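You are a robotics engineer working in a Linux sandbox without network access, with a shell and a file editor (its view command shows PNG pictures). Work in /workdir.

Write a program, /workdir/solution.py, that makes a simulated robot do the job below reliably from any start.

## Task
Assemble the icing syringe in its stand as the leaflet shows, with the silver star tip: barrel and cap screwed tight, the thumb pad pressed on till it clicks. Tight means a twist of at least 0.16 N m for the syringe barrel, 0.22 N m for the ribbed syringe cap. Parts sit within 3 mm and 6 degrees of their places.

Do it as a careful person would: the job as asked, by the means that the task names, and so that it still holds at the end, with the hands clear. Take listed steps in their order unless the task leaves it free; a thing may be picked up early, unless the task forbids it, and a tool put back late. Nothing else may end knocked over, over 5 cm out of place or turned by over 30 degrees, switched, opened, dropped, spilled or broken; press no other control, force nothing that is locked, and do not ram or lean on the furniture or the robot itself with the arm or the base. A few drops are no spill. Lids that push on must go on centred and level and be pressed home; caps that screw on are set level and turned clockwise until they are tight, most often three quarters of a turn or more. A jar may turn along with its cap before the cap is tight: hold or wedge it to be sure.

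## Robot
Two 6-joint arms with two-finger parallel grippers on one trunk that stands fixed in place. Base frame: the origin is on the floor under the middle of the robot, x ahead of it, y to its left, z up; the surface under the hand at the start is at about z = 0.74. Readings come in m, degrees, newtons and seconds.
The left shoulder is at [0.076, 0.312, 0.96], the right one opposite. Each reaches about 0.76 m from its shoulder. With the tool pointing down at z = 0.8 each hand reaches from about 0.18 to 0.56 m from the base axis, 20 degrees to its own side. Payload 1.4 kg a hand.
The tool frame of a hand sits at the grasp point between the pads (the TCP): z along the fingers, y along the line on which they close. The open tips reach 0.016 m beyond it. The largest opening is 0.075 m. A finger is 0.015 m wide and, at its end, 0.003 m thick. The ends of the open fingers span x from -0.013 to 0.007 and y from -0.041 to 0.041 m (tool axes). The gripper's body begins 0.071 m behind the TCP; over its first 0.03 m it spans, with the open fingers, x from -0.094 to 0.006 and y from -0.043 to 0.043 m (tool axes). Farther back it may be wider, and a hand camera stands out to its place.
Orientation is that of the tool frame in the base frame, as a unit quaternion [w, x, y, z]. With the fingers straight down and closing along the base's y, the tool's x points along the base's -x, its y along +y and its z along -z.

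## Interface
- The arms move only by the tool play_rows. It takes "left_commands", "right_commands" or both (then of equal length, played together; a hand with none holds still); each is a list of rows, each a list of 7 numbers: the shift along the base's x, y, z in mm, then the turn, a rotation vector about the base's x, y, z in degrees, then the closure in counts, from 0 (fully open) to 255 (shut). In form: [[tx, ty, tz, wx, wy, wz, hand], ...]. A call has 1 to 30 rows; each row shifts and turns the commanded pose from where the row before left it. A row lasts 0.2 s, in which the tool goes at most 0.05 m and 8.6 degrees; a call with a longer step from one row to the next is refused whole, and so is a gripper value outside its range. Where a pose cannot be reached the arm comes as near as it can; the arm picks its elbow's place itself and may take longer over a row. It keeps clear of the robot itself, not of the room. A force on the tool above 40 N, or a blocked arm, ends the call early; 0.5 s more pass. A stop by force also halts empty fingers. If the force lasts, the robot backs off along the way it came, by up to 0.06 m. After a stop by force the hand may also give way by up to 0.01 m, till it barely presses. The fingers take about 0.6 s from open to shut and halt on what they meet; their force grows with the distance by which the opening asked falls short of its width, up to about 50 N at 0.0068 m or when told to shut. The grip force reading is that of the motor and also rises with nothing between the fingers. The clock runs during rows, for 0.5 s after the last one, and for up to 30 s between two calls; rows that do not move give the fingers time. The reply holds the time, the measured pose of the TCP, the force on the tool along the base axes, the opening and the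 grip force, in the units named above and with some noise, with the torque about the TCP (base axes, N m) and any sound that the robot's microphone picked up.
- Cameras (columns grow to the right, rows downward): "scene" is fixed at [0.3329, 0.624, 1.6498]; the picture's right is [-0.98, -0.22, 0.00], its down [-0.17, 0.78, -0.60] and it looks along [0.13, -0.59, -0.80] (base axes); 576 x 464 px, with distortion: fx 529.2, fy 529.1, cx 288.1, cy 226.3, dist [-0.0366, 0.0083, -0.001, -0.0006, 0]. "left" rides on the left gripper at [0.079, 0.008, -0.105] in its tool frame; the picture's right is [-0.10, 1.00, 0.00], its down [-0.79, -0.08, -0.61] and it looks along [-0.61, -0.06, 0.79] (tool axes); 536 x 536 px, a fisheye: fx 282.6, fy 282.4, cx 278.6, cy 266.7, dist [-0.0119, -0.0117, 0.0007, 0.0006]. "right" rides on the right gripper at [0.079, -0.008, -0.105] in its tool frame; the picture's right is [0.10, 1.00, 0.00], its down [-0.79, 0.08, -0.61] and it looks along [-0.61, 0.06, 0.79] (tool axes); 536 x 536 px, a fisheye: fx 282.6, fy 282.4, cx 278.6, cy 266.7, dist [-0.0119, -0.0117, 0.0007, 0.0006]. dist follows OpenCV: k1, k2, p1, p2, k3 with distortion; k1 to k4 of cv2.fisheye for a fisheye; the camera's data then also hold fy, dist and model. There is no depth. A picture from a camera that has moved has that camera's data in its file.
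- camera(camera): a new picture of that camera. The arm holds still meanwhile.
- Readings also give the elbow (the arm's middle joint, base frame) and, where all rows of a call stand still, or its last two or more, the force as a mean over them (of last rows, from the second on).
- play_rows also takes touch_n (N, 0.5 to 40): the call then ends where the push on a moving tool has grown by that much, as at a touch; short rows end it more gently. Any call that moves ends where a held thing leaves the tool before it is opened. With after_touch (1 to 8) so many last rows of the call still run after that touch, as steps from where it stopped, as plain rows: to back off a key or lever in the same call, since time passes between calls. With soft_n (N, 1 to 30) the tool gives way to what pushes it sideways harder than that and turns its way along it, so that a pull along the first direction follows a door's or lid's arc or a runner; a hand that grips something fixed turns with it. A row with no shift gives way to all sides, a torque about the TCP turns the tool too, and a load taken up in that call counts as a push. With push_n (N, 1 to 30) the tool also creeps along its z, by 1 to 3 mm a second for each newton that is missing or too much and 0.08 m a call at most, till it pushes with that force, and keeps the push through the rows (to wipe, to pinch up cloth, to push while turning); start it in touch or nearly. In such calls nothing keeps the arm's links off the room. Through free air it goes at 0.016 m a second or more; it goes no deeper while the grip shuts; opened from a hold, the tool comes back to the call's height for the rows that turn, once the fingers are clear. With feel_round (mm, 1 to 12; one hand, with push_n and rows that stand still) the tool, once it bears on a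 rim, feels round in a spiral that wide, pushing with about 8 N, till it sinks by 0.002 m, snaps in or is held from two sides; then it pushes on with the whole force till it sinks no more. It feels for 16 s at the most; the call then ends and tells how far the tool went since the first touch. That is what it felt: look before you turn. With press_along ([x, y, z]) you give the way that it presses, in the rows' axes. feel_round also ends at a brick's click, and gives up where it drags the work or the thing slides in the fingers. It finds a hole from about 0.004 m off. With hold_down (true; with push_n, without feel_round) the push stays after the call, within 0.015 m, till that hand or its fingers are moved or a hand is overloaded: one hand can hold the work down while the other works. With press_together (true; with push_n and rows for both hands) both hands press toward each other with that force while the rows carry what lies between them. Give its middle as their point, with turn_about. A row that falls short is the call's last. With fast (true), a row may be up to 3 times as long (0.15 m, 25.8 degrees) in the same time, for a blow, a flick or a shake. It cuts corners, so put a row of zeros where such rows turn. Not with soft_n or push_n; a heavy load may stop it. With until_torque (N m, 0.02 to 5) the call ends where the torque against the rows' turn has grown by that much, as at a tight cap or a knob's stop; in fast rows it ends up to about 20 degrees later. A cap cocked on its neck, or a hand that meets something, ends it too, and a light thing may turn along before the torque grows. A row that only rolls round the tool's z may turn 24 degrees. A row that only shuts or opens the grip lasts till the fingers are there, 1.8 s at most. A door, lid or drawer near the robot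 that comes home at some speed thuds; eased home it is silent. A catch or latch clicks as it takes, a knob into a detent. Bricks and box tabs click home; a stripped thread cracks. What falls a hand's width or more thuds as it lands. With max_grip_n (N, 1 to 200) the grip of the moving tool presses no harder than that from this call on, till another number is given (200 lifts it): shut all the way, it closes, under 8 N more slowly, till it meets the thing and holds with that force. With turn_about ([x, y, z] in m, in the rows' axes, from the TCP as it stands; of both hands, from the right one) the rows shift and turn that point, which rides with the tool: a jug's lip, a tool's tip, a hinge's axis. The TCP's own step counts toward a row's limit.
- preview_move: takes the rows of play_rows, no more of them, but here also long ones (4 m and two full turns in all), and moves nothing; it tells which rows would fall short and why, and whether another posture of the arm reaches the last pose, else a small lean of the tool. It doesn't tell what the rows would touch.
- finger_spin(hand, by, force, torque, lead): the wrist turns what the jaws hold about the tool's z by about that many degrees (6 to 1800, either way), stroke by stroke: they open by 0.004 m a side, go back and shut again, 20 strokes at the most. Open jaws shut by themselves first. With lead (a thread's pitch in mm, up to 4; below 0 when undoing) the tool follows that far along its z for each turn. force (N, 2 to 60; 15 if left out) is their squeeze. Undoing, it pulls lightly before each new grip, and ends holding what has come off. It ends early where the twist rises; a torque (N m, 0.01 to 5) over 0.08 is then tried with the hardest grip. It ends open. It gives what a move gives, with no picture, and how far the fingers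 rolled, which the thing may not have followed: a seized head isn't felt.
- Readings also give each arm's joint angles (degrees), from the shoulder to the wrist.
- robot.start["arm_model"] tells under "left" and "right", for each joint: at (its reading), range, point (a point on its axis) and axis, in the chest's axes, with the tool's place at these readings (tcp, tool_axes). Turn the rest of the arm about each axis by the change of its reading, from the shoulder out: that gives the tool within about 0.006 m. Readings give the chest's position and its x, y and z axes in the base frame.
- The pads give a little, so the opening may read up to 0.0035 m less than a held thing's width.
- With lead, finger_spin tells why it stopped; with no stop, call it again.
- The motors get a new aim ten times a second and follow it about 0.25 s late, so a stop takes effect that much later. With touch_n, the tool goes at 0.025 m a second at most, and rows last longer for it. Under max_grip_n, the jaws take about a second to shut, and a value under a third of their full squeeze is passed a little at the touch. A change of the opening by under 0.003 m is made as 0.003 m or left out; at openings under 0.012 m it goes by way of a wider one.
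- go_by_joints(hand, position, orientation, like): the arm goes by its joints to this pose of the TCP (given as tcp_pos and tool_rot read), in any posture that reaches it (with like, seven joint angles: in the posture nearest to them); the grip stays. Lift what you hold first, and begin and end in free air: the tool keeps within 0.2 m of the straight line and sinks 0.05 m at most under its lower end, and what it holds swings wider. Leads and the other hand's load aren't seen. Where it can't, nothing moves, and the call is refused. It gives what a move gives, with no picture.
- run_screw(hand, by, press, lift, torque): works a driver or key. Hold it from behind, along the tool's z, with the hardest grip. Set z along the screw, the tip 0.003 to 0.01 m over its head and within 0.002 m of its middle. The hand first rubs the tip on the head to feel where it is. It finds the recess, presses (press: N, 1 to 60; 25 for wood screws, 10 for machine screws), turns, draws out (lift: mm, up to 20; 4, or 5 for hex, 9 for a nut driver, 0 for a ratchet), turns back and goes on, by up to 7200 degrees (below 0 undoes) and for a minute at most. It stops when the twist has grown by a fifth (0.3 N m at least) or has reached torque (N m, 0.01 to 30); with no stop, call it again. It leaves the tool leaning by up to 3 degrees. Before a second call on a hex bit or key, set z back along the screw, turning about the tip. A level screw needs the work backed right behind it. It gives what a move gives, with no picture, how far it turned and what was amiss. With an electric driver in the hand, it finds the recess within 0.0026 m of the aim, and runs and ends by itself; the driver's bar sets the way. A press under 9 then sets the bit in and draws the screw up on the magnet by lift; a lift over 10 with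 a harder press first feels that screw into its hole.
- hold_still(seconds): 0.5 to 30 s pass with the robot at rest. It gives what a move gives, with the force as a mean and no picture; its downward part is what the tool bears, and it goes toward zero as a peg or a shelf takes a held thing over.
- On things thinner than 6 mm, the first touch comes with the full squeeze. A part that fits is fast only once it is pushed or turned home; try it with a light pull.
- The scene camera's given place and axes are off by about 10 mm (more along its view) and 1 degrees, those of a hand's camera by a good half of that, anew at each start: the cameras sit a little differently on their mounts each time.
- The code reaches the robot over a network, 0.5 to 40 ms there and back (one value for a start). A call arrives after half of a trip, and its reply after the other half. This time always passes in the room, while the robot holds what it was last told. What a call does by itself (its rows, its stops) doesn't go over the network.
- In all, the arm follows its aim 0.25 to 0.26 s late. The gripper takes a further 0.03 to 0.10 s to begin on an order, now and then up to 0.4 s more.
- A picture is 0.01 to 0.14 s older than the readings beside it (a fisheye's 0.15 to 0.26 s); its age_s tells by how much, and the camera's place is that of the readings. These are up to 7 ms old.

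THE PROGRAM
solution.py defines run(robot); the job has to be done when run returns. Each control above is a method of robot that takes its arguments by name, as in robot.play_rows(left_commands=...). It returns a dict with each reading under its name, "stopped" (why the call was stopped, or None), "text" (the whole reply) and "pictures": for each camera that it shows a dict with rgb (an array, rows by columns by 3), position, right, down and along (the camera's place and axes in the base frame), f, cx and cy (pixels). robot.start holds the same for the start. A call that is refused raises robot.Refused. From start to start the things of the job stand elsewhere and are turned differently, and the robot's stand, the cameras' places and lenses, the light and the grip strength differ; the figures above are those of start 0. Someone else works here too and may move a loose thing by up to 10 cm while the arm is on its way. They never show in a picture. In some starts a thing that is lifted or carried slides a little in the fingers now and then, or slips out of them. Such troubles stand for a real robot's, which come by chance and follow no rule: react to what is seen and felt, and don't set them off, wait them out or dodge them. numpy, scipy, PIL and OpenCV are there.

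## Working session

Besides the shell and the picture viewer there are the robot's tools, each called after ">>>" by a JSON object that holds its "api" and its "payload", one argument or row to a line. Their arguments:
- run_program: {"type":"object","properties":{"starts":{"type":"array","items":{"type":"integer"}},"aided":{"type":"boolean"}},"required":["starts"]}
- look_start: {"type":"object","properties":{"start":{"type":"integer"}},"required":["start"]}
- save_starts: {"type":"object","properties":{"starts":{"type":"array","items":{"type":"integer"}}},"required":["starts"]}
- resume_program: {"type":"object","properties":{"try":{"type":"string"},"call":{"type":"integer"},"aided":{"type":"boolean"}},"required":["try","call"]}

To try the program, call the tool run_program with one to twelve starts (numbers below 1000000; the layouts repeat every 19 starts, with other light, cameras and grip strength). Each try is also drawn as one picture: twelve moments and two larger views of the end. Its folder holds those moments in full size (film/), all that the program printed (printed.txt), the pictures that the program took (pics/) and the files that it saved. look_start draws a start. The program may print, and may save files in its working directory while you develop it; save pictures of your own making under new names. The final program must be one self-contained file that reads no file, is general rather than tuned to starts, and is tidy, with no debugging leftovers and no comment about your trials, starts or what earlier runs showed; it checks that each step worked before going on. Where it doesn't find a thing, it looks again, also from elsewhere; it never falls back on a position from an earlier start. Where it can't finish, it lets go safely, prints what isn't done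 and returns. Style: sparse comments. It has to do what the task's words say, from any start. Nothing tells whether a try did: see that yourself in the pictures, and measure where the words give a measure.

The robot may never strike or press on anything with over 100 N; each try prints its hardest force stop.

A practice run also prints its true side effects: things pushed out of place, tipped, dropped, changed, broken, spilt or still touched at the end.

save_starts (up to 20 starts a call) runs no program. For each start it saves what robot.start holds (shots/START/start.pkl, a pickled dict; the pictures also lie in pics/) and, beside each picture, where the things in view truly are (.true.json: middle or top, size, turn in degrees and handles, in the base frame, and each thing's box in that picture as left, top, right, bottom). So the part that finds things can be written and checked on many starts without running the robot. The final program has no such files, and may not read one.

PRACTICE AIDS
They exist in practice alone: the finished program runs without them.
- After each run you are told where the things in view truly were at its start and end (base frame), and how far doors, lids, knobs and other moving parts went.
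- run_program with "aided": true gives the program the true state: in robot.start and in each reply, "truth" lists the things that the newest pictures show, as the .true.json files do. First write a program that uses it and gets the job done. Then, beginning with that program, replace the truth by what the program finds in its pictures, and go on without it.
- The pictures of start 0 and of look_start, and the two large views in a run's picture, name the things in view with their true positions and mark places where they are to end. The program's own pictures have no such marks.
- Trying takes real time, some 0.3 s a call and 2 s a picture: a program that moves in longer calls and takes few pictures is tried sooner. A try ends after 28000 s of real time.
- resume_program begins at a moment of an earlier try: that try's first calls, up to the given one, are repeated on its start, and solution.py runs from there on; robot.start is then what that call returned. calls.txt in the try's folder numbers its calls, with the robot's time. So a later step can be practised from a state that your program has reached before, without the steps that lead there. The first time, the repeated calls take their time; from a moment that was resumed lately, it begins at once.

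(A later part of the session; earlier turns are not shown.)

```bash
cd /workdir && cat src/view.py src/belief.py src/lens.py src/devlog.py
```

```text
from shape import *
from lens import *

TONES = np.float32([[1 / 3, 1.22, 0.71], [1 / 3, 0, -1.42], [1 / 3, -1.22, 0.71]])


def sample(image, uv):
    uv = np.float32(uv).reshape(-1, *uv.shape[-2:])
    return cv2.remap(image, uv[..., 0], uv[..., 1], cv2.INTER_LINEAR, borderMode=cv2.BORDER_REPLICATE)


class View:
    def __init__(self, pic):
        self.lens = Lens(pic)
        self.rgb = pic['rgb']
        self.image = cv2.GaussianBlur(np.float32(pic['rgb']), (0, 0), 0.6)
        self.light = cv2.GaussianBlur(np.float32(pic['rgb'] / 255) ** 2.2, (0, 0), 0.6)
        self.cast = np.zeros(3, np.float32)
        self.cues = {}
        v, u = np.indices(self.image.shape[:2])
        self.free = np.float32(np.hypot(u - self.lens.c[0], v - self.lens.c[1]) < 290)
        self.free[:2] = self.free[-2:] = self.free[:, :2] = self.free[:, -2:] = 0

    def project(self, P):
        return self.lens.project(apply(inv(self.pose), P))

    def cue(self, colour):
        """How well each pixel fits a named colour, from 0 to 1. Odd is whatever is neither board nor table."""
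        if not self.cues:
            r, g, b = np.moveaxis(np.log(self.image + 12) - self.cast, 2, 0)
            u, w = r - g, b - g
            self.cues = dict(blue=ramp(w - u, -0.02, 0.12) * ramp(u, 0.1, 0) * ramp(g, 3.7, 4.0),
                             wood=ramp(u - w, 0.2, 0.3) * ramp(u, -0.02, 0.05) * ramp(u, 0.33, 0.23),
                             pink=ramp(u, 0.22, 0.38) * ramp(w, -0.25, -0.1),
                             green=ramp(u, 0.03, -0.05) * ramp(w, -0.18, -0.33),
                             white=ramp(u - w, 0.33, 0.22) * ramp(u - w, -0.14, -0.04) * ramp(abs(u), 0.2, 0.12)
                             * ramp(g, 4.2, 4.55), odd=1)
            tone = cv2.GaussianBlur(np.dstack([u, w, g]), (0, 0), 0.8)
            for ground, usual in (('blue', [-0.11, 0.1, 4.5]), ('wood', [0.13, -0.26, 5.0])):
                bare = tone[::3, ::3][(self.cues[ground] * self.free)[::3, ::3] > 0.9]
                d = tone - np.float32(np.median(bare, 0) if len(bare) > 100 else usual)
                self.cues['odd'] *= np.maximum.reduce([ramp(np.hypot(d[..., 0], d[..., 1]), 0.04, 0.1),
                                                       ramp(d[..., 2], 0.25, 0.4), ramp(d[..., 2], -0.6, -0.9)])
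        return self.cues.get(colour)

    def grain(self):
        """Strength and direction (as a doubled angle) of edges and of dark lines, blurred for a coarse search."""
        if 'grain' not in self.cues:
            log = np.log(self.image + 25)
            gx, gy = (cv2.Sobel(log, -1, *d, scale=0.125) for d in ((1, 0), (0, 1)))
            size = np.sqrt(np.mean(gx * gx + gy * gy, 2))
            field = np.dstack([np.mean(gx * gx - gy * gy, 2), np.mean(2 * gx * gy, 2)])
            xx, xy, yy = (cv2.Sobel(log[..., 1], -1, *d, scale=0.25) for d in ((2, 0), (1, 1), (0, 2)))
            bend = np.dstack([xx - yy, 2 * xy]) * ramp(xx + yy, 0, 0.02)[..., None]
            self.cues['grain'] = cv2.GaussianBlur(np.dstack([field / (size * (size + 0.04) + 1e-6)[..., None],
                                                             3 * bend / (norm(bend, axis=2, keepdims=True) + 0.04)]), (0, 0), 1.5)
        return self.cues['grain']

    def stray(self, P):
        """How much edge lies within the outline of some contour points but away from them, as a share of that outline."""
        if 'edge' not in self.cues:
            tone = cv2.GaussianBlur(100 * np.log(self.image.mean(2) / 25 + 1), (0, 0), 0.8)
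            self.cues['edge'] = (cv2.Canny(np.uint8(tone), 18, 36, L2gradient=True) > 0) * self.free
        uv, inside = np.int32(self.project(P) + 0.5), np.zeros_like(self.free)
        cv2.fillConvexPoly(inside, cv2.convexHull(uv), 1)
        for point in uv.tolist():
            cv2.circle(inside, point, 3, 0, -1)
        return np.sum(inside * self.cues['edge']) / (cv2.arcLength(cv2.convexHull(uv), True) + 1)

    def frame(self, C, contours):
        """Contour points as pixels, with their outward direction and their pixel shift per metre of motion."""
        P, tangent, out = contours[:3]
        probes = P + np.concatenate([np.stack([0 * P, tangent, out]), 0 * P + np.eye(3)[:, None]]) * 1e-4
        uv = self.lens.project(apply(inv(C), probes))
        across = unit(uv[1] - uv[0])[:, ::-1] * [1, -1]
        across *= np.where(np.sum(across * (uv[2] - uv[0]), 1) < 0, -1, 1)[:, None]
        return uv[0], across, np.sum((uv[3:] - uv[0]) * across, -1).T / 1e-4

    def match(self, thing, T, shifts, mask, count=50):
        """For each shift of pose T, how well the thing's outline fits and how much of it is in sight."""
        C = inv(T) @ self.pose
        points = thing.contours(C[:3, 3])
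        points = [v[points[3] != 1 if thing.colour else slice(None)] for v in points]
        points = [v[::len(v) // count + 1] for v in points]
        across = np.float32(self.frame(C, points)[1])
        uv = self.project(apply(T, points[0]) + shifts[:, None])
        turn = np.stack([across[:, 0] ** 2 - across[:, 1] ** 2, 2 * across.prod(1)], 1)
        turn = np.c_[turn * (points[3] < 2)[:, None], turn * (points[3] == 2)[:, None]]
        cue, seen, outline = self.cue(thing.colour or 'odd'), sample(mask, uv), points[3] == 0
        step = sum(sample(cue, uv - k * across) - sample(cue, uv + k * across) for k in (1.5, 4)) / 2
        fit = 2 * np.mean(seen * np.sum(sample(self.grain(), uv) * turn, 2), 1)
        return np.array([fit + seen * step @ outline / (len(outline) if thing.shape.clear else sum(outline) + 1), seen.mean(1)])

    def edges(self, C, contours, reach, cue=None):
        """Look across each contour point for its edge. C is the camera's pose in the points' frame.
        Gives the points, the pixel shift per metre of their motion, the shift found and how sure it is."""
        uv, across, gain = self.frame(C, contours)
        along, kind = across[:, ::-1] * [1, -1], contours[3]
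        h = 0.5 if reach < 7 else 1.0
        s = np.arange(-np.ceil(reach) - 2, np.ceil(reach) + 2.01, h)
        line = uv[:, None] + s[:, None] * across[:, None]
        left, middle, right = (sample(self.image, line + k * along[:, None]) @ TONES for k in (-1.2, 0, 1.2))
        profile = (left + middle + right) / 3
        level = ndimage.uniform_filter1d(profile[..., 0], int(8 / h) + 1, axis=1) + 25
        strength = np.sqrt(np.gradient(profile, h, axis=1) ** 2 @ np.ones(3, np.float32)) / level
        askew = np.sqrt((right - left) ** 2 @ np.ones(3, np.float32)) / 2.4 / level
        if np.any(kind == 2):
            ridge = ndimage.gaussian_filter1d(profile[..., 0], 0.9 / h, axis=1, order=2) / h ** 2 / level
            strength = np.where(kind[:, None] == 2, 2.5 * np.maximum(ridge, 0), strength)
            askew[kind == 2] *= 0.5
        merit = strength / (strength + 0.06) / (1 + (2 * askew / (strength + 0.01)) ** 4)
        if cue is not None:
            c, k = sample(cue, line), int(2 / h)
            inside, outside = np.roll(c, k, 1), np.roll(c, -k, 1)
            merit *= np.where(kind[:, None] == 0, (0.15 + 0.85 * inside) * (1 - 0.7 * outside), 0.6)
        peak = (strength > np.roll(strength, 1, 1)) & (strength >= np.roll(strength, -1, 1)) & (abs(s) <= reach)
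        merit *= peak * (sample(self.free, line) > 0.99)
        i = np.argmax(merit * np.exp(-(s / reach) ** 2), 1)
        n = np.arange(len(uv))
        if reach < 7:
            # The lens blurs light, not pixel values, so the edge is where the light changes fastest.
            light = sum(sample(self.light, line + k * along[:, None]) for k in (-1.2, 0, 1.2))
            strength = np.where(kind[:, None] == 2, strength, norm(np.gradient(light, axis=1), axis=2))
        j = np.argmax(strength * (abs(s - s[i, None]) <= (reach < 7)), 1).clip(1, len(s) - 2)
        a, b, c = (strength[n, j + k] for k in (-1, 0, 1))
        shift = s[j] + h * np.clip(0.5 * (a - c) / np.minimum(a - 2 * b + c, -1e-9), -1, 1)
        return contours[0], gain, shift, merit[n, i]


def normal_equations(rows, shift, weight, reach):
    """Robust least squares of edge shifts: the information matrix and vector."""
    weight = weight / (1 + (shift / (0.4 * reach)) ** 2) / (0.5 * reach) ** 2
    return rows.T @ (rows * weight[:, None]), rows.T @ (weight * shift)
from parts import *
from hand import *


class Belief:
    """One Gaussian over the errors of the arms and the poses of the things."""

    def __init__(self):
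        self.x, self.P = np.zeros(0), np.zeros((0, 0))

    def claim(self, sigma):
        self.x, self.P = np.r_[self.x, 0 * sigma], block_diag(self.P, np.diag(sigma ** 2))
        return slice(len(self.x) - len(sigma), len(self.x))

    def fade(self, slot, keep, sigma):
        self.x[slot] *= keep
        self.P[slot] *= np.reshape(keep, (-1, 1))
        self.P[:, slot] *= keep
        self.P[slot, slot] += np.diag(sigma ** 2)


class Thing:
    def __init__(self, name, shape, belief):
        self.name, self.shape, self.belief = name, shape, belief
        self.middle = shape.box.mean(0)
        self.size = norm(shape.skin - self.middle, axis=1).max()
        self.height = shape.box[1, 2]
        self.slot = belief.claim(np.zeros(6))
        self.base = self.parent = None
        self.merit, self.shown, self.failed = 0.0, 0.0, []

    @property
    def colour(self):
        """The colour to look for; that of the roll is washed out by the barrel."""
        return None if self.name == 'roll' and getattr(self.parent, 'name', '') == 'stand' else COLOURS.get(self.name)

    @property
    def known(self):
        return self.base is not None and getattr(self.parent, 'known', True)

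    def put(self, T, sigma, parent=None):
        """Set the pose, given in the room's frame. The thing then rides on its parent, a thing or an arm."""
        self.parent = parent
        self.base = (T if parent is None else inv(parent.pose) @ T) @ pose(p=self.middle)
        self.belief.fade(self.slot, 0, sigma)

    def forget(self):
        self.base = self.parent = None

    def loosen(self, sigma):
        self.belief.fade(self.slot, 1, sigma)

    @property
    def pose(self):
        T = nudged(self.base, self.belief.x[self.slot]) @ pose(p=-self.middle)
        return T if self.parent is None else self.parent.pose @ T

    @property
    def centre(self):
        return apply(self.pose, self.middle)

    def contours(self, eye):
        """The solid's contours; the roll is soft, and flatter while it is held."""
        P, *rest = self.shape.contours(eye)
        if self.name == 'roll' and hasattr(self.parent, 'gap'):
            across = self.base[1, :3]
            P = P - np.outer(P @ across, across) * max(0.975 - self.parent.gap / 0.032, 0)
        return [P, *rest]

    def jacobian(self):
        J = np.zeros((6, len(self.belief.x))) if self.parent is None else self.parent.jacobian()
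        J[:, self.slot] = twists(np.eye(3) if self.parent is None else self.parent.pose[:3, :3], self.centre)
        return J


class Sighting:
    """The edges of one solid in one picture."""

    def __init__(self, view, thing, screens=()):
        self.view, self.thing, self.screens = view, thing, screens
        self.eye, self.reach, self.score, self.count = None, 40.0, 0.0, 0.0

    def outline(self, T, C):
        """The contour points in view, found anew when the viewpoint has changed."""
        C = inv(T) @ C
        if self.eye is None or angle(C[:3, 3] - self.thing.middle, self.eye - self.thing.middle) > 0.7:
            self.eye, points = C[:3, 3], self.thing.contours(C[:3, 3])
            uv = self.view.lens.project(apply(inv(C), points[0]))
            keep = np.zeros(len(uv), bool) if not len(uv) else sample(self.view.free, uv)[0] > 0.5
            if self.thing.name == 'table':
                keep &= points[3] == 0
            for hides in self.screens:
                if keep.any():
                    keep[keep] = ~hides(apply(T, points[0][keep]), apply(T, self.eye))
            self.points = [v[keep] for v in points]
            self.weight = np.minimum(1, 0.11 * self.thing.shape.step / norm(self.points[0] - self.eye, axis=1))
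            self.count = self.weight.sum()
        return self.points

    def measure(self, T, C, reach, play=1):
        """What the edges say about the solid's motion, as information on a twist of the room's frame."""
        points = self.outline(T, C)
        if self.count < 4:
            self.score = 0.0
            return np.zeros((6, 6)), np.zeros(6)
        P, gain, shift, merit = self.view.edges(inv(T) @ C, points, reach, self.view.cue(self.thing.colour))
        P, gain = apply(T, P), gain @ T[:3, :3].T
        self.rows = np.c_[gain, np.cross(P, gain)]
        plain = points[3] != 1
        weight = self.weight * merit * np.where(plain, 1, 0.6 if reach < 4 else 0.1)
        H, g = normal_equations(self.rows, shift, weight, reach)
        centre = apply(T, self.thing.middle)
        A = twists(np.eye(3), centre) * spread(0.7 * norm(centre - C[:3, 3]), 0.1)
        K = np.linalg.inv(np.eye(6) + H @ A @ A.T)
        left = shift - self.rows @ np.linalg.solve(H + np.linalg.inv(play ** 2 * A @ A.T), g)
        self.score = np.average(np.minimum(merit / 0.3, 1) * np.exp(-left ** 2), weights=self.weight * (plain + 0.3))
        return K @ H, K @ g

    def merit(self, T):
        """The score, less the edges left unexplained on a part whose faces are plain."""
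        plain = self.thing.name in ('pad', 'cap') and self.count > 4
        return self.score - (0.5 * self.view.stray(apply(T, self.points[0])) if plain else 0)


def over_ground(board, P):
    """How far the lowest of each set of points is from the board and the table."""
    beside = (abs(P - board.pose[:3, 3])[..., :2] - board.shape.box[1, :2]).max(-1)
    return np.minimum(P[..., 2] - TABLE, np.maximum(P[..., 2] - BOARD, beside - 0.002)).min(-1)


def screen(thing):
    """A test for which points the thing hides from an eye."""
    back, shape = inv(thing.pose), thing.shape
    return lambda P, eye: shape.hides(apply(back, P), apply(back, eye))


def overlap(a, b, eye):
    near = [max(norm(t.centre - eye), t.size) for t in (a, b)]
    return angle(a.centre - eye, b.centre - eye) < deg(np.arcsin(a.size / near[0]) + np.arcsin(b.size / near[1]))


def absorb(belief, arm, sightings):
    """Update the belief from one picture. Things that do not show where they are expected are left out."""
    x0, P0 = belief.x.copy(), belief.P
    P, used = P0, list(sightings)
    for turn in range(14):
        C, moves = arm.pose @ arm.mount, arm.jacobian()
        H, g, before = np.zeros_like(P0), np.zeros_like(x0), belief.x
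        for s in used:
            T, J = s.thing.pose, s.thing.jacobian() - moves
            if turn == 0:
                s.measure(T, C, 2)
            if s.count >= 4:
                doubt = np.sqrt(np.mean(np.sum(s.rows @ (J @ P @ J.T) * s.rows, 1)))
                s.reach = np.clip(2.5 * doubt, max(2, 0.6 * s.reach if turn else 3), s.reach)
                h, b = s.measure(T, C, s.reach)
                trust = 1 if s.thing.colour or s.reach < 6 else 0.3
                H, g = H + trust * J.T @ h @ J, g + trust * J.T @ b
        P = np.linalg.solve(np.eye(len(x0)) + P0 @ H, P0)
        step = x0 + P @ (g + H @ (before - x0)) - before
        belief.x = before + step
        if all(s.reach == 2 for s in used if s.count >= 4):
            good = [s for s in used if s.score > 0.3]
            if len(good) == len(used) and step @ H @ step < 3:
                break
            used = good
    belief.P = (P + P.T) / 2
from geo import *


class Lens:
    def __init__(self, pic):
        self.f = np.array([pic['f'], pic['fy']])
        self.c = np.array([pic['cx'], pic['cy']])
        self.k = np.r_[np.asarray(pic['dist'])[3::-1], 1]

    def project(self, P):
        r = np.maximum(norm(P[..., :2], axis=-1), 1e-9)
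        t = np.minimum(np.arctan2(r, P[..., 2]), 1.5)
        return self.c + self.f * P[..., :2] * (t * np.polyval(self.k, t * t) / r)[..., None]

    def rays(self, uv):
        m = (np.asarray(uv, float) - self.c) / self.f
        d = np.maximum(norm(m, axis=-1), 1e-9)
        t = d
        for _ in range(6):
            t = d / np.polyval(self.k, t * t)
        return np.concatenate([m * (np.sin(t) / d)[..., None], np.cos(t)[..., None]], -1)


def camera_pose(pic):
    R = np.array([pic['right'], pic['down'], pic['along']]).T
    return pose(Rotation.from_matrix(R).as_matrix(), pic['position'])
"dev only: note() and seen() are injected as builtins"
import builtins,numpy as np,cv2,pickle,os,time,io
class Dev:
    out=None;calls=0;pics=0;t=0;echo=False;save=True;robot=None
def fmt(a):
    if isinstance(a,np.ndarray) and a.shape==(6,): return '[%.1f %.1f %.1f | %.1f %.1f %.1f]'%tuple(a*[1e3,1e3,1e3,57.3,57.3,57.3])
    if isinstance(a,np.ndarray): return np.array2string(a,precision=4,suppress_small=True,max_line_width=200)
    if isinstance(a,(float,np.floating)): return '%.4g'%a
    return str(a)
def note(*a):
    line='c%d t%.0f p%d  '%(Dev.calls,Dev.t,Dev.pics-1)+' '.join(fmt(x) for x in a)
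    if Dev.out: Dev.out.write(line+'\n');Dev.out.flush()
    if Dev.echo: print(line)
def overlay(view,sc=1):
    from geo import apply
    im=cv2.resize(view.rgb[...,::-1],None,fx=sc,fy=sc,interpolation=cv2.INTER_CUBIC)
    for n,s in view.sightings.items():
        if s.eye is None or not len(s.points[0]): continue
        uv=view.project(apply(s.thing.pose,s.points[0]))
        for u,v in uv: cv2.circle(im,(int((u+.5)*sc),int((v+.5)*sc)),0,(0,255,0) if s.score>.3 else (0,0,255),-1)
    return cv2.rotate(im,cv2.ROTATE_180)
def seen(scene,arm,view):
    Dev.pics+=1
    if Dev.out:
        os.makedirs('ov',exist_ok=True)
        cv2.imwrite('ov/%03d.jpg'%(Dev.pics-1),overlay(view,2),[1,88])
        note('   see',arm.side[0],' '.join('%s%.2f/%d'%(n[:3],s.score,s.count) for n,s in view.sightings.items() if s.count>=4 and n not in('plain tip',)))
        Dev.truth.update({NAMES.get(t['name'],t['name']):t for t in getattr(Dev,'last',{}).get('truth') or []})
NAMES={v:k for k,v in {'stand':'syringe stand','nose':'six-sided syringe nose','tip':'collared star tip','barrel':'syringe barrel','roll':'chilled buttercream roll','plunger':'syringe plunger','grip':'winged finger grip','cap':'ribbed syringe cap','pad':'thumb pad'}.items()}
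Dev.truth={}
def tru(S,*names,room=None):
    "true and believed middle relative to the stand's foot, mm"
    Dev.truth.update({NAMES.get(t['name'],t['name']):t for t in getattr(Dev,'last',{}).get('truth') or []})
    if room is not None:
        t=Dev.truth.get(names[0]);from geo import apply,angle
        return '' if not t else 'err %s tilt %.0f true %d'%(np.round((apply(room,S[names[0]].middle)-t['centre'])*1000).astype(int).tolist(),angle(room[:3,2],[0,0,1]),t['tilt'])
    if 'stand' not in Dev.truth: return ''
    o=np.array(Dev.truth['stand']['centre'])-[0,0,.032];out=''
    for n in names:
        t=Dev.truth.get(n)
        if t and S[n].known: out+=' %s true %s yaw %d tilt %d, believed %s'%(n,np.round((np.array(t['centre'])-o)*1000),t['yaw']-Dev.truth['stand']['yaw'],t['tilt'],np.round((S[n].centre-S['stand'].centre+[0,0,.032])*1000,1).tolist())
    return out
def record(arm,path,commands,ways,push,rest,done):
    if Dev.out: pickle.dump((arm.side,path[-1],commands[-1],ways[-1],push,rest,done,arm.heavy,arm.q,len(path),Dev.calls),open('follow.pkl','ab'))
builtins.record=record
builtins.tru=tru
builtins.note=note;builtins.seen=seen
class Proxy:
    def __init__(s,robot):
        s.r=robot;s.start=robot.start;s.Refused=robot.Refused
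    def __getattr__(s,name):
        f=getattr(s.r,name)
        def call(**k):
            r=f(**k)
            if name=='camera' and getattr(Dev,'job',None):
                os.makedirs('st',exist_ok=True);pic=dict(r['pictures'][k['camera']]);pic['rgb']=cv2.imencode('.png',pic['rgb'])[1]
                pickle.dump((dumps(Dev.job),k['camera'],pic,r.get('truth')),open('st/%03d.pkl'%Dev.pics,'wb'))
            Dev.calls+=1;Dev.t=r.get('t',Dev.t);Dev.last=r
            odd=[l for l in r.get('text','').split('\n') if l and not l.startswith(('t:','left_','right_','chest','left joints allow','right joints allow','stops so far'))] if name!='camera' else []
            if odd or r.get('stopped'): note('   TEXT',name,r.get('stopped'),' / '.join(odd)[:400])
            return r
        return call
def dumps(obj):
    from shape import Shape
    from parts import shapes
    from view import View
    f=io.BytesIO();p=pickle.Pickler(f);names={id(t.shape):n for n,t in (obj.scene if hasattr(obj,'scene') else obj).things.items()}
    p.persistent_id=lambda o:('shape',names[id(o)]) if isinstance(o,Shape) and id(o) in names else ('robot',0) if isinstance(o,Proxy) else ('none',0) if isinstance(o,View) else None
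    p.dump(obj);return f.getvalue()
_S={}
def loads(b,robot=None):
    from parts import shapes
    if not _S: _S.update(shapes())
    u=pickle.Unpickler(io.BytesIO(b));u.persistent_load=lambda k:_S[k[1]] if k[0]=='shape' else robot if k[0]=='robot' else None
    job=u.load()
    for t in job.scene.things.values(): t.__dict__.setdefault('failed',[])
    return job
def checkpoint(job,name):
    note('=== checkpoint',name)
    pickle.dump((dumps(job),Dev.calls,Dev.pics),open('ck_%s.pkl'%name,'wb'))
def restore(path,robot):
    b,Dev.calls,Dev.pics=pickle.load(open(path,'rb'));job=Dev.job=loads(b,robot);return job
def begin(robot):
    Dev.out=open('log.txt','w');return Proxy(robot)
builtins.checkpoint=checkpoint
def state(run,n):
    "job, arm, view, truth as they were just before picture n was used"
    import glob;from view import View
    b,side,pic,truth=pickle.load(open(glob.glob('/workdir/runs/%s*'%run)[0]+'/st/%03d.pkl'%n,'rb'));pic['rgb']=cv2.imdecode(pic['rgb'],1)
    job=loads(b);arm=job.scene.arms[side=='right']
    class R:
        def camera(s,camera): return {'pictures':{camera:pic}}
    arm.robot=R()
    return job,arm,job.scene.prepare(arm,arm.picture()),{NAMES.get(t['name'],t['name']):t for t in truth or []}
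def final(w):
    Dev.truth.update({NAMES.get(t['name'],t['name']):t for t in getattr(Dev,'last',{}).get('truth') or []})
    if 'stand' not in Dev.truth: return ''
    o=np.array(Dev.truth['stand']['centre'])-[0,0,.032];want=dict(nose=71,tip=68,barrel=132,roll=126,plunger=199,grip=173,cap=186,pad=243)
    bad=['%s%s'%(n,np.round((Dev.truth[n]['centre']-o)*1000-[0,0,z])) for n,z in want.items() if n in Dev.truth and np.linalg.norm((Dev.truth[n]['centre']-o)*1000-[0,0,z])>2.3]
    s='ALL IN PLACE' if not bad else 'OFF: '+' '.join(bad[:2]);note(s);return s
```

```bash
cd /workdir && ls runs/051_start63 | head -30; ls runs/051_start63/film | tail -5; ls runs | tail -3
```

```text
calls.txt
ck_barrel.pkl
ck_cap.pkl
ck_grip.pkl
ck_nose.pkl
ck_pad.pkl
ck_plunger.pkl
ck_roll.pkl
ck_tip.pkl
film
film.png
follow.pkl
log.txt
ov
pics
printed.txt
solution.py
st
07_401s.png
08_571s.png
09_798s.png
10_891s.png
11_1021s.png
051_start66
051_start67
051_start72
```

View /workdir/runs/051_start63/film.png

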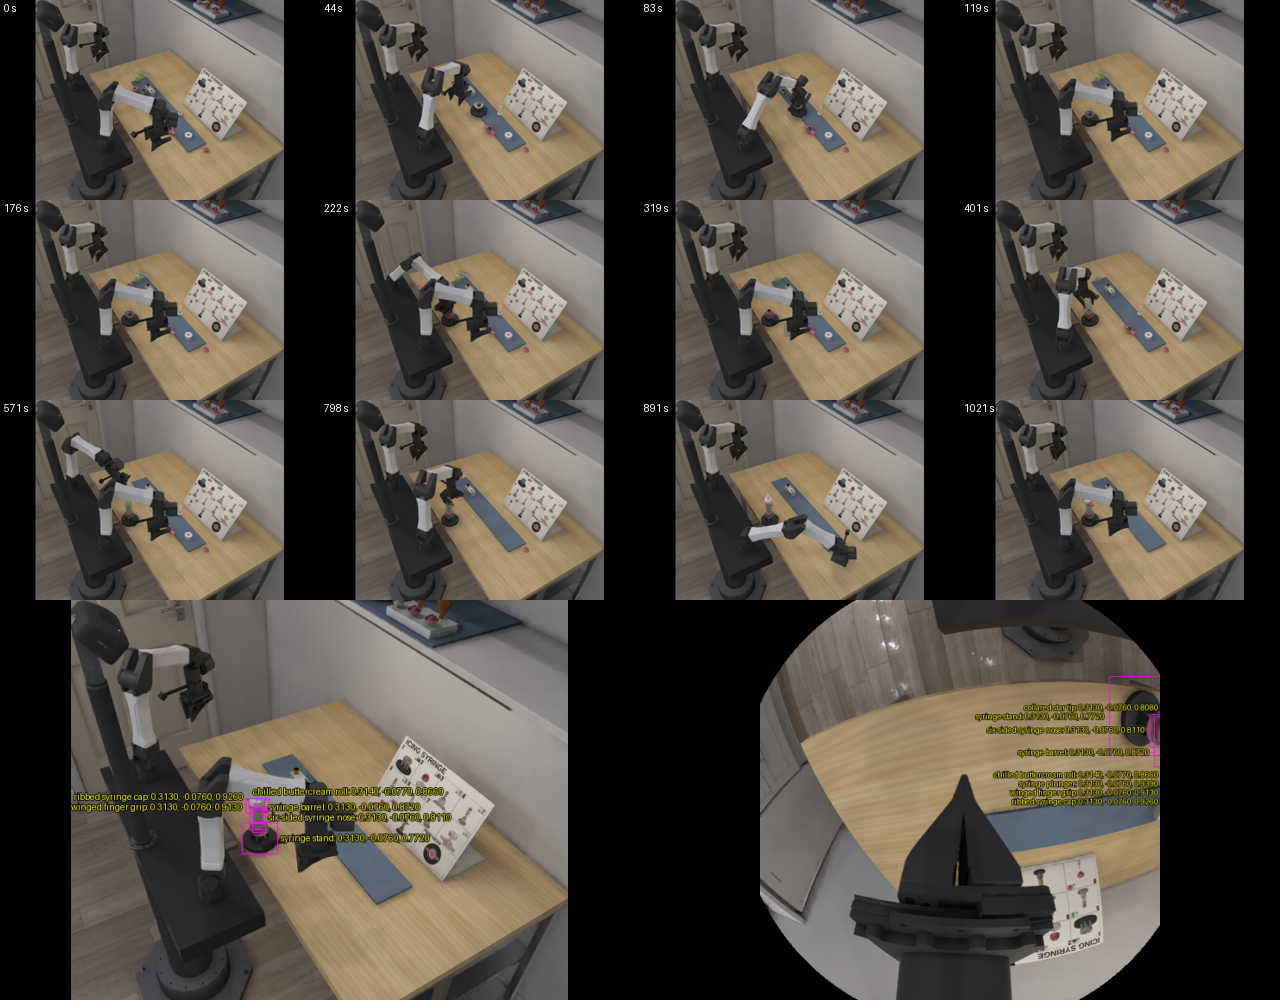

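```bash
cd /workdir && cp -r src src_v7 && cat ed.py && grep -n "camera_pose" *.py src/*.py | cut -c1-100 | head; grep -n "\.force\b" src/*.py | cut -c1-90; for i in 146 836 1253 1522 1877 1943; do sed -n ${i}p final.py; done; cat src/geo.py src/hand.py src/parts.py
```

```text
def sub(f,a,b):
    f='/workdir/src/'+f+'.py';s=open(f).read();assert s.count(a)==1,(f,a,s.count(a));open(f,'w').write(s.replace(a,b))
def between(f,a,b,new):
    f='/workdir/src/'+f+'.py';s=open(f).read();assert s.count(a)==1,(f,a,s.count(a));i=s.index(a);j=s.index(b,i) if b else len(s);open(f,'w').write(s[:i]+new+s[j:])
dv.py:7:    T=camera_pose(pic) if T is None else T
final.py:194:def camera_pose(pic):
final_v1.py:194:def camera_pose(pic):
src/lens.py:24:def camera_pose(pic):
src/arm.py:38:        self.force = np.array(reply[self.side + '_force'])
src/arm.py:164:        note('      follow', self.side[0], len(path), 'miss', np.round(deg(
src/job.py:119:            note('  lowered', aim, offset(self.level(aim), thing.pose), arm
src/job.py:286:        note('  on cap', offset(at(0, 0), arm.pose), arm.force, tru(self.sc
src/job.py:303:            note('  press', newtons, offset(at(0), arm.pose), arm.force.tol
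        centres = np.concatenate([(points[..., 1:4, :] + points[..., 2:5, :]) / 2, points[..., 4:5, :] + 0.07 * T[..., None, :3, 2]], -2)
            torques += self.torques(points, axes, apply(T @ inv(self.pose), self.held.centre[None]), np.r_[STAND_WEIGHT * Z, 0, 0, 0])
        thing.put(arm.pose @ pose(R, point * [1, 0, 1] - R @ apply(G, held)), spread(np.array([1.5, 0.3, 1.5]), np.array([1.5, 3, 1.5])), arm)
        visits = {arm: np.array([effort(room, self.tools(stop, self.G)[0], self.width[:, None] + PLAY, 0.03, margin=self.MARGIN).min(1)
        arm.settle(above, (above @ inv(tool) @ T)[:3, 3], spread(np.array([150, 150, 400]) * height, np.array([1.3, 1.3, 0.7])), True)
        self.scene.reconsider(arm, view, thing, [self.level(z) for z in (seat.seat, seat.releases[0], seat.meet)], spread(3, 6), 5)
from collections import namedtuple
from contextlib import suppress

import cv2
import numpy as np
from scipy import ndimage
from scipy.linalg import block_diag
from scipy.spatial.transform import Rotation

X, Y, Z = np.eye(3)
DOWN = np.diag([-1.0, 1.0, -1.0])
rad, deg, norm = np.radians, np.degrees, np.linalg.norm


def unit(v):
    v = np.asarray(v, float)
    return v / np.maximum(norm(v, axis=-1, keepdims=True), 1e-12)


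def rot(v):
    return Rotation.from_rotvec(v).as_matrix()


def rotvec(R):
    return Rotation.from_matrix(R).as_rotvec()


def spin(axis, angle):
    K, a = np.cross(np.eye(3), axis), np.asarray(angle)[..., None, None]
    return np.eye(3) + np.sin(a) * K + (1 - np.cos(a)) * (K @ K)


def angle(a, b):
    return deg(np.arccos(np.clip(np.sum(unit(a) * unit(b), -1), -1, 1)))


def align(a, b):
    """The least rotation that takes direction a to direction b."""
    c = np.cross(a, b)
    if norm(c) < 1e-9:
        c = np.cross(a, X if abs(a[0]) < 0.9 else Y)
    return rot(unit(c) * rad(angle(a, b)))


def pose(R=np.eye(3), p=(0, 0, 0)):
    R, p = np.asarray(R, float), np.asarray(p, float)
    T = np.zeros(np.broadcast_shapes(R.shape[:-2], p.shape[:-1]) + (4, 4))
    T[..., :3, :3], T[..., :3, 3], T[..., 3, 3] = R, p, 1
    return T


def inv(T):
    R = np.swapaxes(T[..., :3, :3], -1, -2)
    return pose(R, -(R @ T[..., :3, 3:])[..., 0])


def apply(T, P):
    return np.asarray(P) @ np.swapaxes(T[..., :3, :3], -1, -2) + (T[:3, 3] if T.ndim == 2 else T[..., None, :3, 3])


def shifted(T, d):
    return pose(T[..., :3, :3], T[..., :3, 3] + d)


def nudged(T, d):
    """T shifted by d[:3] and turned about its own origin by d[3:], both in the outer frame."""
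    return pose(rot(d[3:]) @ T[:3, :3], T[:3, 3] + d[:3])


def offset(A, B):
    """The nudge that takes pose A to pose B."""
    return np.r_[B[:3, 3] - A[:3, 3], rotvec(B[:3, :3] @ A[:3, :3].T)]


def leaning(heading, lean, roll=0.0):
    """Tool axes with the fingers leaning from straight down toward a heading (degrees)."""
    return spin(Z, rad(heading)) @ spin(Y, -rad(lean)) @ DOWN @ spin(Z, rad(roll))


def twists(R, p):
    """Shifts along the axes R and turns about them at p, as motions of the whole space."""
    return np.block([[R, np.cross(p, R.T).T], [np.zeros((3, 3)), R]])


def ramp(x, a, b):
    return np.float32(np.clip((x - a) / (b - a), 0, 1))


def spread(mm, degrees):
    """Standard deviations of a pose."""
    return np.r_[np.ones(3) * mm / 1000, np.ones(3) * rad(degrees)]


def grid(*axes):
    return np.stack(np.meshgrid(*axes, indexing='ij'), -1).reshape(-1, len(axes))
from view import *

OPEN = 0.075
MOUNTS = {'left': pose(rot(rad([-28.45, -31.3, 91.75])), [0.079, 0.0078, -0.1047]),
          'right': pose(rot(rad([-30.6, -27.7, 81.1])), [0.079, -0.0078, -0.1042])}
FINGER = np.array([[-43.5, 0, -40.4], [-17.8, 0, -0.7], [-4.2, 0, 15.1], [6.5, 0, 14.75], [6.9, 2.45, 14.5],
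                   [7.1, 7.15, -12.5], [7.3, 22.8, -50.7]]) / 1000


def both_fingers(P, gap):
    P = P + [0, gap / 2, 0]
    return np.r_[P, P * [1, -1, 1]]


def hand_corners(gap):
    finger = np.array([[7, 0, 16], [7, 3, 16], [-6, 0, 16], [-6, 3, 16], [-18, 0, 0], [-18, 5, 0], [7, 24, -50],
                       [-55, 0, -33], [-55, 15, -33], [-94, 0, -48], [-94, 24, -50]]) / 1000
    a = np.arange(12) * np.pi / 6
    rings = [np.c_[r * np.cos(a) + x, r * np.sin(a), z + 0 * a] for x, r, z in
             ((-44, 51, -61), (-44, 35, -120), (-44, 35, -175), (82, 18, -108), (82, 18, -136))]
    return np.r_[both_fingers(finger, gap), np.concatenate(rings) / 1000]


def hand_distance(P, gap, camera=True):
    """Roughly how far points in the tool's frame are from the hand."""
    x, y, z = np.moveaxis(np.float32(P) * 1000, -1, 0)
    y, r = abs(y) - gap * 500, np.hypot(x + 44, y)
    outer = np.minimum(y - 5.2 + 0.17 * z, 0.92 * (y - 2 + 0.42 * z))
    back = np.minimum(0.7 * (z - x - 20), 0.36 * (2.6 * z - x + 28))
    finger = np.maximum.reduce([-y, outer, y - 25, x - 7, back, -94 - x, z - 16, -70 - z])
    body = np.minimum(np.maximum.reduce([r - 51, z + 61, -101 - z]), np.maximum.reduce([r - 35, z + 70, -200 - z]))
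    d = np.minimum(finger, body)
    if camera:
        d = np.minimum(d, norm(np.float32(P) * 1000 - np.float32([82, 0, -122]), axis=-1) - 20)
    return d / 1000


def hand_hides(P, eye, gap, camera=True):
    """Which points the hand hides from an eye; all in the tool's frame."""
    d, t = unit(eye - P), np.full(P.shape[:-1], 0.002)
    hidden = np.zeros(t.shape, bool)
    for _ in range(14):
        step = hand_distance(P + t[..., None] * d, gap, camera)
        hidden |= step < 0.0008
        t = np.minimum(t + np.maximum(step, 0.003), norm(eye - P, axis=-1))
    return hidden


def hand_mask(view, mount, gap):
    """Where the picture shows the hand that carries its camera."""
    end = [[-45, 0, -40], [-18, 0, -0.7], [-4, 0, 15], [7, 0, 15], [7, 2.5, 15], [7, 7.2, -12.5], [7, 0, -12.5]]
    root = [[7, 7.2, -12.5], [7, 0, -12.5], [-45, 0, -40], [7.5, 24, -50], [8, 25, -72], [8, 0, -72], [-60, 0, -72],
            [-60, 25, -72]]
    mask, t = np.zeros(view.free.shape, np.uint8), np.linspace(0, 1, 5)[:, None, None, None]
    for piece in (end, root):
        for P in np.split(both_fingers(np.array(piece) / 1000, gap), 2):
            P = (P * t + P[:, None] * (1 - t)).reshape(-1, 3)
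            cv2.fillConvexPoly(mask, cv2.convexHull(np.int32(view.lens.project(apply(inv(mount), P)))), 1)
    uv = view.lens.project(apply(inv(mount), [[0.008, y, -0.062] for y in np.linspace(-0.062, 0.062, 15)]))
    cv2.fillPoly(mask, [np.int32(np.r_[uv, [[uv[-1, 0], 600], [uv[0, 0], 600]]])], 1)
    return cv2.dilate(mask, np.ones((5, 5), np.uint8))


def fit_mount(views, side):
    """The camera's true place on the hand, from the outline of the open fingers."""
    sides = np.array([[0, -1, 0], [0, -1, 0], [0, -1, 1], [0, 0, 1], [0, 1, 0], [0, 1, 0]], float)
    P, tangent, out = [], [], []
    for a, b, facing in zip(FINGER, FINGER[1:], sides):
        n = max(2, int(norm(b - a) / 0.0015))
        P += list(a + np.outer((np.arange(n) + 0.5) / n, b - a))
        tangent, out = tangent + [unit(b - a)] * n, out + [facing] * n
    outline = [both_fingers(np.array(P), OPEN), both_fingers(np.array(tangent), 0), both_fingers(np.array(out), 0),
               np.zeros(2 * len(P), int)]
    x, sigma = np.zeros(6), spread(5, 0.4)
    for reach in (25, 25, 20, 12, 8, 6, 4, 3, 2, 2, 2):
        C, H, g = nudged(MOUNTS[side], x), np.diag(sigma ** -2), -x / sigma ** 2
        for view in views:
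            P, gain, shift, weight = view.edges(C, outline, reach, ramp(view.image.max(2), 85, 55))
            h, b = normal_equations(-np.c_[gain, np.cross(P - C[:3, 3], gain)], shift, weight, reach)
            H, g = H + h, g + b
        x += np.linalg.solve(H, g)
    return nudged(MOUNTS[side], x)
from shape import *

TABLE, BOARD = 0.74, 0.75


def polygon(r, n, start=0.0):
    return [(r * np.cos(a), r * np.sin(a)) for a in start + np.arange(n) * 2 * np.pi / n]


def hexagon(flats):
    return polygon(flats / np.sqrt(3), 6, np.pi / 6)


def rectangle(x0, x1, y0, y1):
    return [(x0, y0), (x1, y0), (x1, y1), (x0, y1)]


def wings(r, w, reach):
    a = np.arcsin(w / r)
    half = [(reach - w + w * np.cos(t), w * np.sin(t)) for t in np.linspace(-np.pi / 2, np.pi / 2, 13)]
    half += [(r * np.cos(t), r * np.sin(t)) for t in np.linspace(a, np.pi - a, 25)]
    return half + [(-x, -y) for x, y in half]


def shapes():
    posts = [([(0, 11), (3.7, 11), (3.7, 54), (0, 54)], p) for p in polygon(26.2, 6)]
    return {
        'table': Shape(prisms=[(rectangle(-322, 490, -681, 681), -40, -10)], step=15, voxel=5),
        'board': Shape(prisms=[(rectangle(-69.2, 69.2, -399.2, 399.2), -10, 0)], step=6, voxel=2),
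        'block': Shape(prisms=[(rectangle(-20.1, 20.1, 162.2, 255.4), 0, 36)], step=2.5, voxel=1),
        'plain tip': Shape([([(0, 36), (9, 36), (9, 48), (12, 48), (12, 57), (8.5, 57), (8.5, 40), (0, 40)], (0, 237))]),
        'leaflet': Shape(prisms=[([(0, 0), (193, 0), (193, 3), (7, 3), (136, 262), (132, 265)], -210, 210)], step=8, voxel=2),
        'stand': Shape([([(0, 0), (60, 0), (60, 14.5), (0, 14.5)],),
                        ([(13.8, 52), (32.1, 52), (32.1, 64), (18, 64), (18, 56), (13.8, 56)],)] + posts,
                       cuts=[(hexagon(40.5), 56, 64.01)], step=2),
        'nose': Shape([([(9.2, 0), (13, 0), (13, 18), (16.5, 18), (16.5, 29.8), (9.2, 29.8)],)],
                      [(hexagon(39.6), 0, 19.6)], [(polygon(9.5, 24), -1, 19.8)]),
        'tip': Shape([([(0, 0), (5.4, 0), (9.2, 35), (9.2, 44.1), (12, 44.1), (12, 53), (8.5, 53), (7, 20), (0, 20)],)]),
        'barrel': Shape([([(0, 0), (22, 0), (22, 92.3), (19.4, 92.3), (19.4, 112), (0, 112)],)],
                        lines=[(22, 25.4 + 14.06 * i) for i in range(5)], clear=True),
        'roll': Shape([([(0, 0), (13.4, 0), (16, 4), (16, 58), (13.4, 62), (0, 62)],)]),
        'plunger': Shape([([(0, 0), (14.7, 0), (16.7, 3), (16.7, 8.9), (6.1, 8.9), (6.1, 76), (4, 76), (4, 82),
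                            (2.8, 84), (0, 84)],)]),
        'grip': Shape(prisms=[(wings(25.9, 9.3, 53.8), 0, 9)], cuts=[(polygon(19.9, 60), 0, 9)]),
        'cap': Shape([([(20, 0), (24.5, 0), (24.5, 17), (6.2, 17), (6.2, 15), (20, 15)],)]),
        'pad': Shape([([(4.4, 0), (8.8, 0), (8.8, 6), (16, 10.2), (16, 19.9), (0, 19.9), (0, 10), (4.4, 10)],)], step=1.2)}


COLOURS = {'table': 'wood', 'board': 'blue', 'block': 'odd', 'leaflet': 'odd', 'stand': 'odd', 'nose': 'pink',
           'barrel': 'odd', 'roll': 'green', 'plunger': 'white', 'grip': 'pink', 'cap': 'white', 'pad': 'pink'}
```

```bash
cd /workdir && cat src/chain.py src/shape.py
```

```text
from geo import *


class Chain:
    """Closed-form kinematics of one arm, in angles that mean the same for both arms."""
    USED = [0, 1, 3, 4, 5, 6]
    ZERO = rad([0, 0, 90, 90, 90, 0])
    SHOULDER = np.array([0.02, 0.96])
    UPPER, FORE, WRIST = 0.264, np.array([0.245, 0.06]), 0.074
    TCP = np.array([0.044, 0.0, 0.1663])
    WEIGHTS = np.array([9.8, 10.8, 4.4, 7.4]) * (np.arange(6)[:, None] < [2, 3, 4, 6])

    def __init__(self, model, side):
        self.base = np.array([*model['point'][0][:2], 0.0])
        self.sign = np.array([-1, 1, 1, 1, 1, 1] if side == 'left' else [1, 1, 1, 1, -1, -1])
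        self.range = np.sort((rad(model['range'])[self.USED].T - self.ZERO) * self.sign, axis=0)

    def angles(self, reading):
        return (rad(reading)[self.USED] - self.ZERO) * self.sign

    def links(self, q):
        """Points on and directions of the six joint axes, and the tool's pose."""
        q = np.moveaxis(np.asarray(q, float), -1, 0)
        R1 = spin(Z, q[0])
        R2, R3, R4 = (R1 @ spin(Y, a) for a in np.cumsum(q[1:4], axis=0))
        R5 = R4 @ spin(X, q[4])
        R = R5 @ spin(Z, q[5]) @ DOWN
        shoulder = self.base + R1 @ [self.SHOULDER[0], 0, self.SHOULDER[1]]
        elbow = shoulder + R2 @ [0, 0, self.UPPER]
        pitch = elbow + R3 @ [self.FORE[0], 0, self.FORE[1]]
        wrist = pitch - R4 @ [0, 0, self.WRIST]
        points = np.stack([self.base + 0 * wrist, shoulder, elbow, pitch, wrist, wrist], -2)
        axes = np.stack([R1 @ Z, R1 @ Y, R1 @ Y, R1 @ Y, R4 @ X, R5 @ Z], -2)
        return points, axes, pose(R, wrist + R @ self.TCP)

    def forward(self, q):
        return self.links(q)[2]

    def jacobian(self, q):
        points, axes, T = self.links(q)
        return np.vstack([np.cross(axes, T[:3, 3] - points).T, axes.T])

    def friction(self, q, borne):
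        """Half width and middle of the band of commands within which each joint stays where it is."""
        points, axes, T = self.links(q)
        centres = np.concatenate([(points[..., 1:4, :] + points[..., 2:5, :]) / 2, points[..., 4:5, :] + 0.07 * T[..., None, :3, 2]], -2)
        levers = np.cross(centres[..., None, :, :] - points[..., None, :], -Z)
        load = np.sum(np.sum(levers * axes[..., None, :], -1) * self.WEIGHTS, -1)
        return (rad([0.48, 0.4, 0.39, 0.8, 0.88, 0.88] + abs(load - borne) * [0, 0.15, 0.15, 0.43, 0.5, 0]),
                rad([0, -0.08, -0.17, 0, 0, 0] - load * [0, 0.025, 0, 0.12, 0.9, 0]))

    def inverse(self, T, error=0):
        """Joint angles, and how many degrees they keep from their limits (negative: out of reach)."""
        R = T[..., :3, :3]
        wrist = T[..., :3, 3] - R @ self.TCP - self.base
        heading = np.arctan2(wrist[..., 1], wrist[..., 0])
        M = spin(Z, -heading) @ R @ DOWN
        pitch = np.arctan2(M[..., 0, 2], M[..., 2, 2])
        yaw = -np.arcsin(np.clip(M[..., 1, 2], -1, 1))
        roll = np.arctan2(M[..., 1, 0], M[..., 1, 1])
        r = norm(wrist[..., :2], axis=-1) + self.WRIST * np.sin(pitch) - self.SHOULDER[0]
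        h = wrist[..., 2] + self.WRIST * np.cos(pitch) - self.SHOULDER[1]
        fore = norm(self.FORE)
        cos = (r * r + h * h - self.UPPER ** 2 - fore ** 2) / (2 * self.UPPER * fore)
        bend = np.arccos(np.clip(cos, -1, 1))
        shoulder = np.arctan2(r, h) - np.arctan2(fore * np.sin(bend), self.UPPER + fore * np.cos(bend))
        elbow = bend - np.arctan2(*self.FORE)
        q = np.stack([heading, shoulder, elbow, pitch - shoulder - elbow, yaw, roll], -1) - error
        slack = deg(np.minimum(q - self.range[0], self.range[1] - q).min(-1))
        stretch = np.where(cos < 1, (deg(bend) - 16) / 2, -8 - 100 * (cos - 1))
        return q, np.minimum(slack, np.minimum(stretch, 200 * (norm(wrist[..., :2], axis=-1) - 0.07)))
from geo import *


class Shape:
    """A solid of turned and extruded pieces (given in mm): its edges, and a voxel grid for what it hides."""

    def __init__(self, turned=(), prisms=(), cuts=(), lines=(), step=1.5, voxel=0.5, clear=False):
        self.step, self.voxel, self.clear = step, voxel, clear
        self.creases, self.cones = [], []
        for profile, *at in turned:
            self._turn(np.array(profile, float), np.array([*(at[0] if at else (0, 0)), 0.0]))
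        for outline, z0, z1 in prisms:
            self._extrude(np.array(outline, float), z0, z1, 1)
        for outline, z0, z1 in cuts:
            self._extrude(np.array(outline, float), z0, z1, -1)
        for r, z in lines:
            e = self._circle(r)
            self._add(r * e + z * Z, np.cross(Z, e), e, e, 2)
        P, tangent, n1, n2, kind, edge = map(np.concatenate, zip(*self.creases))
        self.cones = np.array(self.cones).reshape(-1, 8) / ([1000] * 5 + [1] * 3)
        self.box = np.array([P.min(0), P.max(0)]) / 1000
        self._fill(turned, prisms, cuts)
        P, e = P / 1000, 0.0015 * voxel
        real = np.where(kind == 1, self.holds(P + e * unit(n1 - n2)) & self.holds(P + e * unit(n2 - n1)),
                        self.holds(P - e * (n1 + n2)))
        self.P, self.tangent, self.n1, self.n2, self.kind, self.edge = (v[real] for v in (P, tangent, n1, n2, kind, edge))
        self._hollow()

    def _circle(self, r):
        a = np.linspace(0, 2 * np.pi, max(12, int(2 * np.pi * r / self.step)), endpoint=False)
        return np.stack([np.cos(a), np.sin(a), 0 * a], -1)

    def _add(self, P, tangent, n1, n2, kind):
        one = np.ones(len(P), int)
        self.creases.append([P, tangent + 0 * P, n1 + 0 * P, n2 + 0 * P, kind * one, len(self.creases) * one])

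    def _turn(self, profile, at):
        d = np.roll(profile, -1, 0) - profile
        normals = unit(d[:, ::-1] * [1, -1])
        for i, (r, z) in enumerate(profile):
            a, b = normals[i - 1], normals[i]
            if r > 0:
                e = self._circle(r)
                self._add(at + r * e + z * Z, np.cross(Z, e), a[0] * e + a[1] * Z, b[0] * e + b[1] * Z,
                          int(a[0] * b[1] < a[1] * b[0]))
            n = int(norm(d[i]) / self.step) if b[0] > 0.2 else 0
            for t in (np.arange(n) + 0.5) / max(n, 1):
                self.cones.append([*at, *(profile[i] + t * d[i]), *b, len(self.creases) - 1])

    def _extrude(self, outline, z0, z1, side):
        d = np.roll(outline, -1, 0) - outline
        normals = side * unit(np.c_[d[:, 1], -d[:, 0], 0 * d[:, 0]])
        for i, corner in enumerate(outline):
            n = max(1, int(norm(d[i]) / self.step))
            P = np.c_[corner + np.outer((np.arange(n) + 0.5) / n, d[i]), np.zeros(n)]
            self._add(P + z1 * Z, unit([*d[i], 0]), normals[i], Z, 0)
            self._add(P + z0 * Z, unit([*d[i], 0]), normals[i], -side * Z, int(side < 0))
            n = int((z1 - z0) / self.step)
            P = np.r_[corner, 0] + np.outer(z0 + (np.arange(n) + 0.5) / max(n, 1) * (z1 - z0), Z)
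            self._add(P, Z, normals[i - 1], normals[i], int(side * np.cross(normals[i - 1], normals[i])[2] < 0))

    def _fill(self, turned, prisms, cuts):
        self.low, high = self.box * 1000 + [[-2 * self.voxel], [2 * self.voxel]]
        x, y, z = (np.arange(a, b, self.voxel) + self.voxel / 2 for a, b in zip(self.low, high))
        grid = np.zeros((len(x), len(y), len(z)), bool)
        for profile, *at in turned:
            cx, cy = at[0] if at else (0, 0)
            r = np.round(np.hypot(x[:, None] - cx, y - cy) * 10).astype(int)
            section = np.zeros((r.max() + 1, 10 * int(z[-1] - z[0] + 2)), np.uint8)
            cv2.fillPoly(section, [np.int32(np.round((np.array(profile)[:, ::-1] - [z[0], 0]) * 10))], 1)
            grid |= (section[:, np.round((z - z[0]) * 10).astype(int)] > 0)[r]
        for pieces, value in ((prisms, True), (cuts, False)):
            for outline, z0, z1 in pieces:
                plan = np.zeros(grid.shape[:2], np.uint8)
                corners = (np.array(outline)[:, ::-1] - [y[0], x[0]]) / self.voxel
                cv2.fillPoly(plan, [np.int32(np.round(corners * 16))], 1, shift=4)
                grid[(plan > 0)[..., None] & (z > z0) & (z < z1)] = value
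        self.grid = grid

    def _hollow(self):
        grid, self.grid = self.grid, ndimage.binary_erosion(self.grid)
        skin = (np.argwhere(grid & ~self.grid) + 0.5) * self.voxel + self.low
        self.skin = np.random.default_rng(0).permutation(skin)[:3000] / 1000

    def holds(self, P):
        i = np.clip(((P * 1000 - self.low) / self.voxel).astype(np.int32), 0, np.array(self.grid.shape) - 1)
        return self.grid[i[..., 0], i[..., 1], i[..., 2]]

    def hides(self, P, eye):
        """Which of the points this solid hides from the eye."""
        d = unit(eye - P) + 1e-12
        a, b = (self.box[:, None] - P) / d
        near = np.maximum(np.minimum(a, b).max(1), 0.002 * self.voxel)
        far = np.minimum(np.maximum(a, b).min(1), norm(eye - P, axis=1))
        hit = near < far
        t = near[hit, None] + (far - near)[hit, None] * np.linspace(0, 1, 40) ** 1.3
        hit[hit] = self.holds(P[hit, None] + t[..., None] * d[hit, None]).any(1)
        return hit

    def contours(self, eye):
        """The edge points that the eye sees: place, tangent, outward side, kind (0 outline, 1 crease, 2 line), number."""
        to = unit(eye - self.P)
        f1, f2 = np.sum(to * self.n1, 1), np.sum(to * self.n2, 1)
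        outline = (self.kind == 0) & (f1 * f2 < 0)
        crease = (np.minimum(f1, f2) > 0) & (np.sum(self.n1 * self.n2, 1) < 0.9)
        keep = outline | crease | ((self.kind == 2) & (abs(f1) > 0.25))
        at, (r, z, nr, nz, number) = self.cones[:, :3], self.cones[:, 3:].T
        e = eye - at
        cos = (r * nr - nz * (e[:, 2] - z)) / (nr * np.maximum(np.hypot(e[:, 0], e[:, 1]), 1e-6))
        found = [(self.P[keep], self.tangent[keep], (self.n1 + self.n2)[keep],
                  np.where(self.kind == 2, 2, ~outline)[keep], self.edge[keep])]
        for side in (-1, 1):
            a = np.arctan2(e[:, 1], e[:, 0]) + side * np.arccos(np.clip(cos, -1, 1))
            out = np.stack([np.cos(a), np.sin(a), 0 * a], -1)
            cone = (at + r[:, None] * out + np.outer(z, Z), np.outer(nr, Z) - nz[:, None] * out,
                    nr[:, None] * out + np.outer(nz, Z), np.zeros(len(a), int), 1000 + number.astype(int))
            found.append([v[abs(cos) < 1] for v in cone])
        found = [np.concatenate(v) for v in zip(*found)]
        seen = ~self.hides(found[0], eye) & ~self.holds(found[0] + unit(found[2]) * 0.003 * self.voxel)
        return [v[seen | (found[3] == 2)] for v in found]
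```

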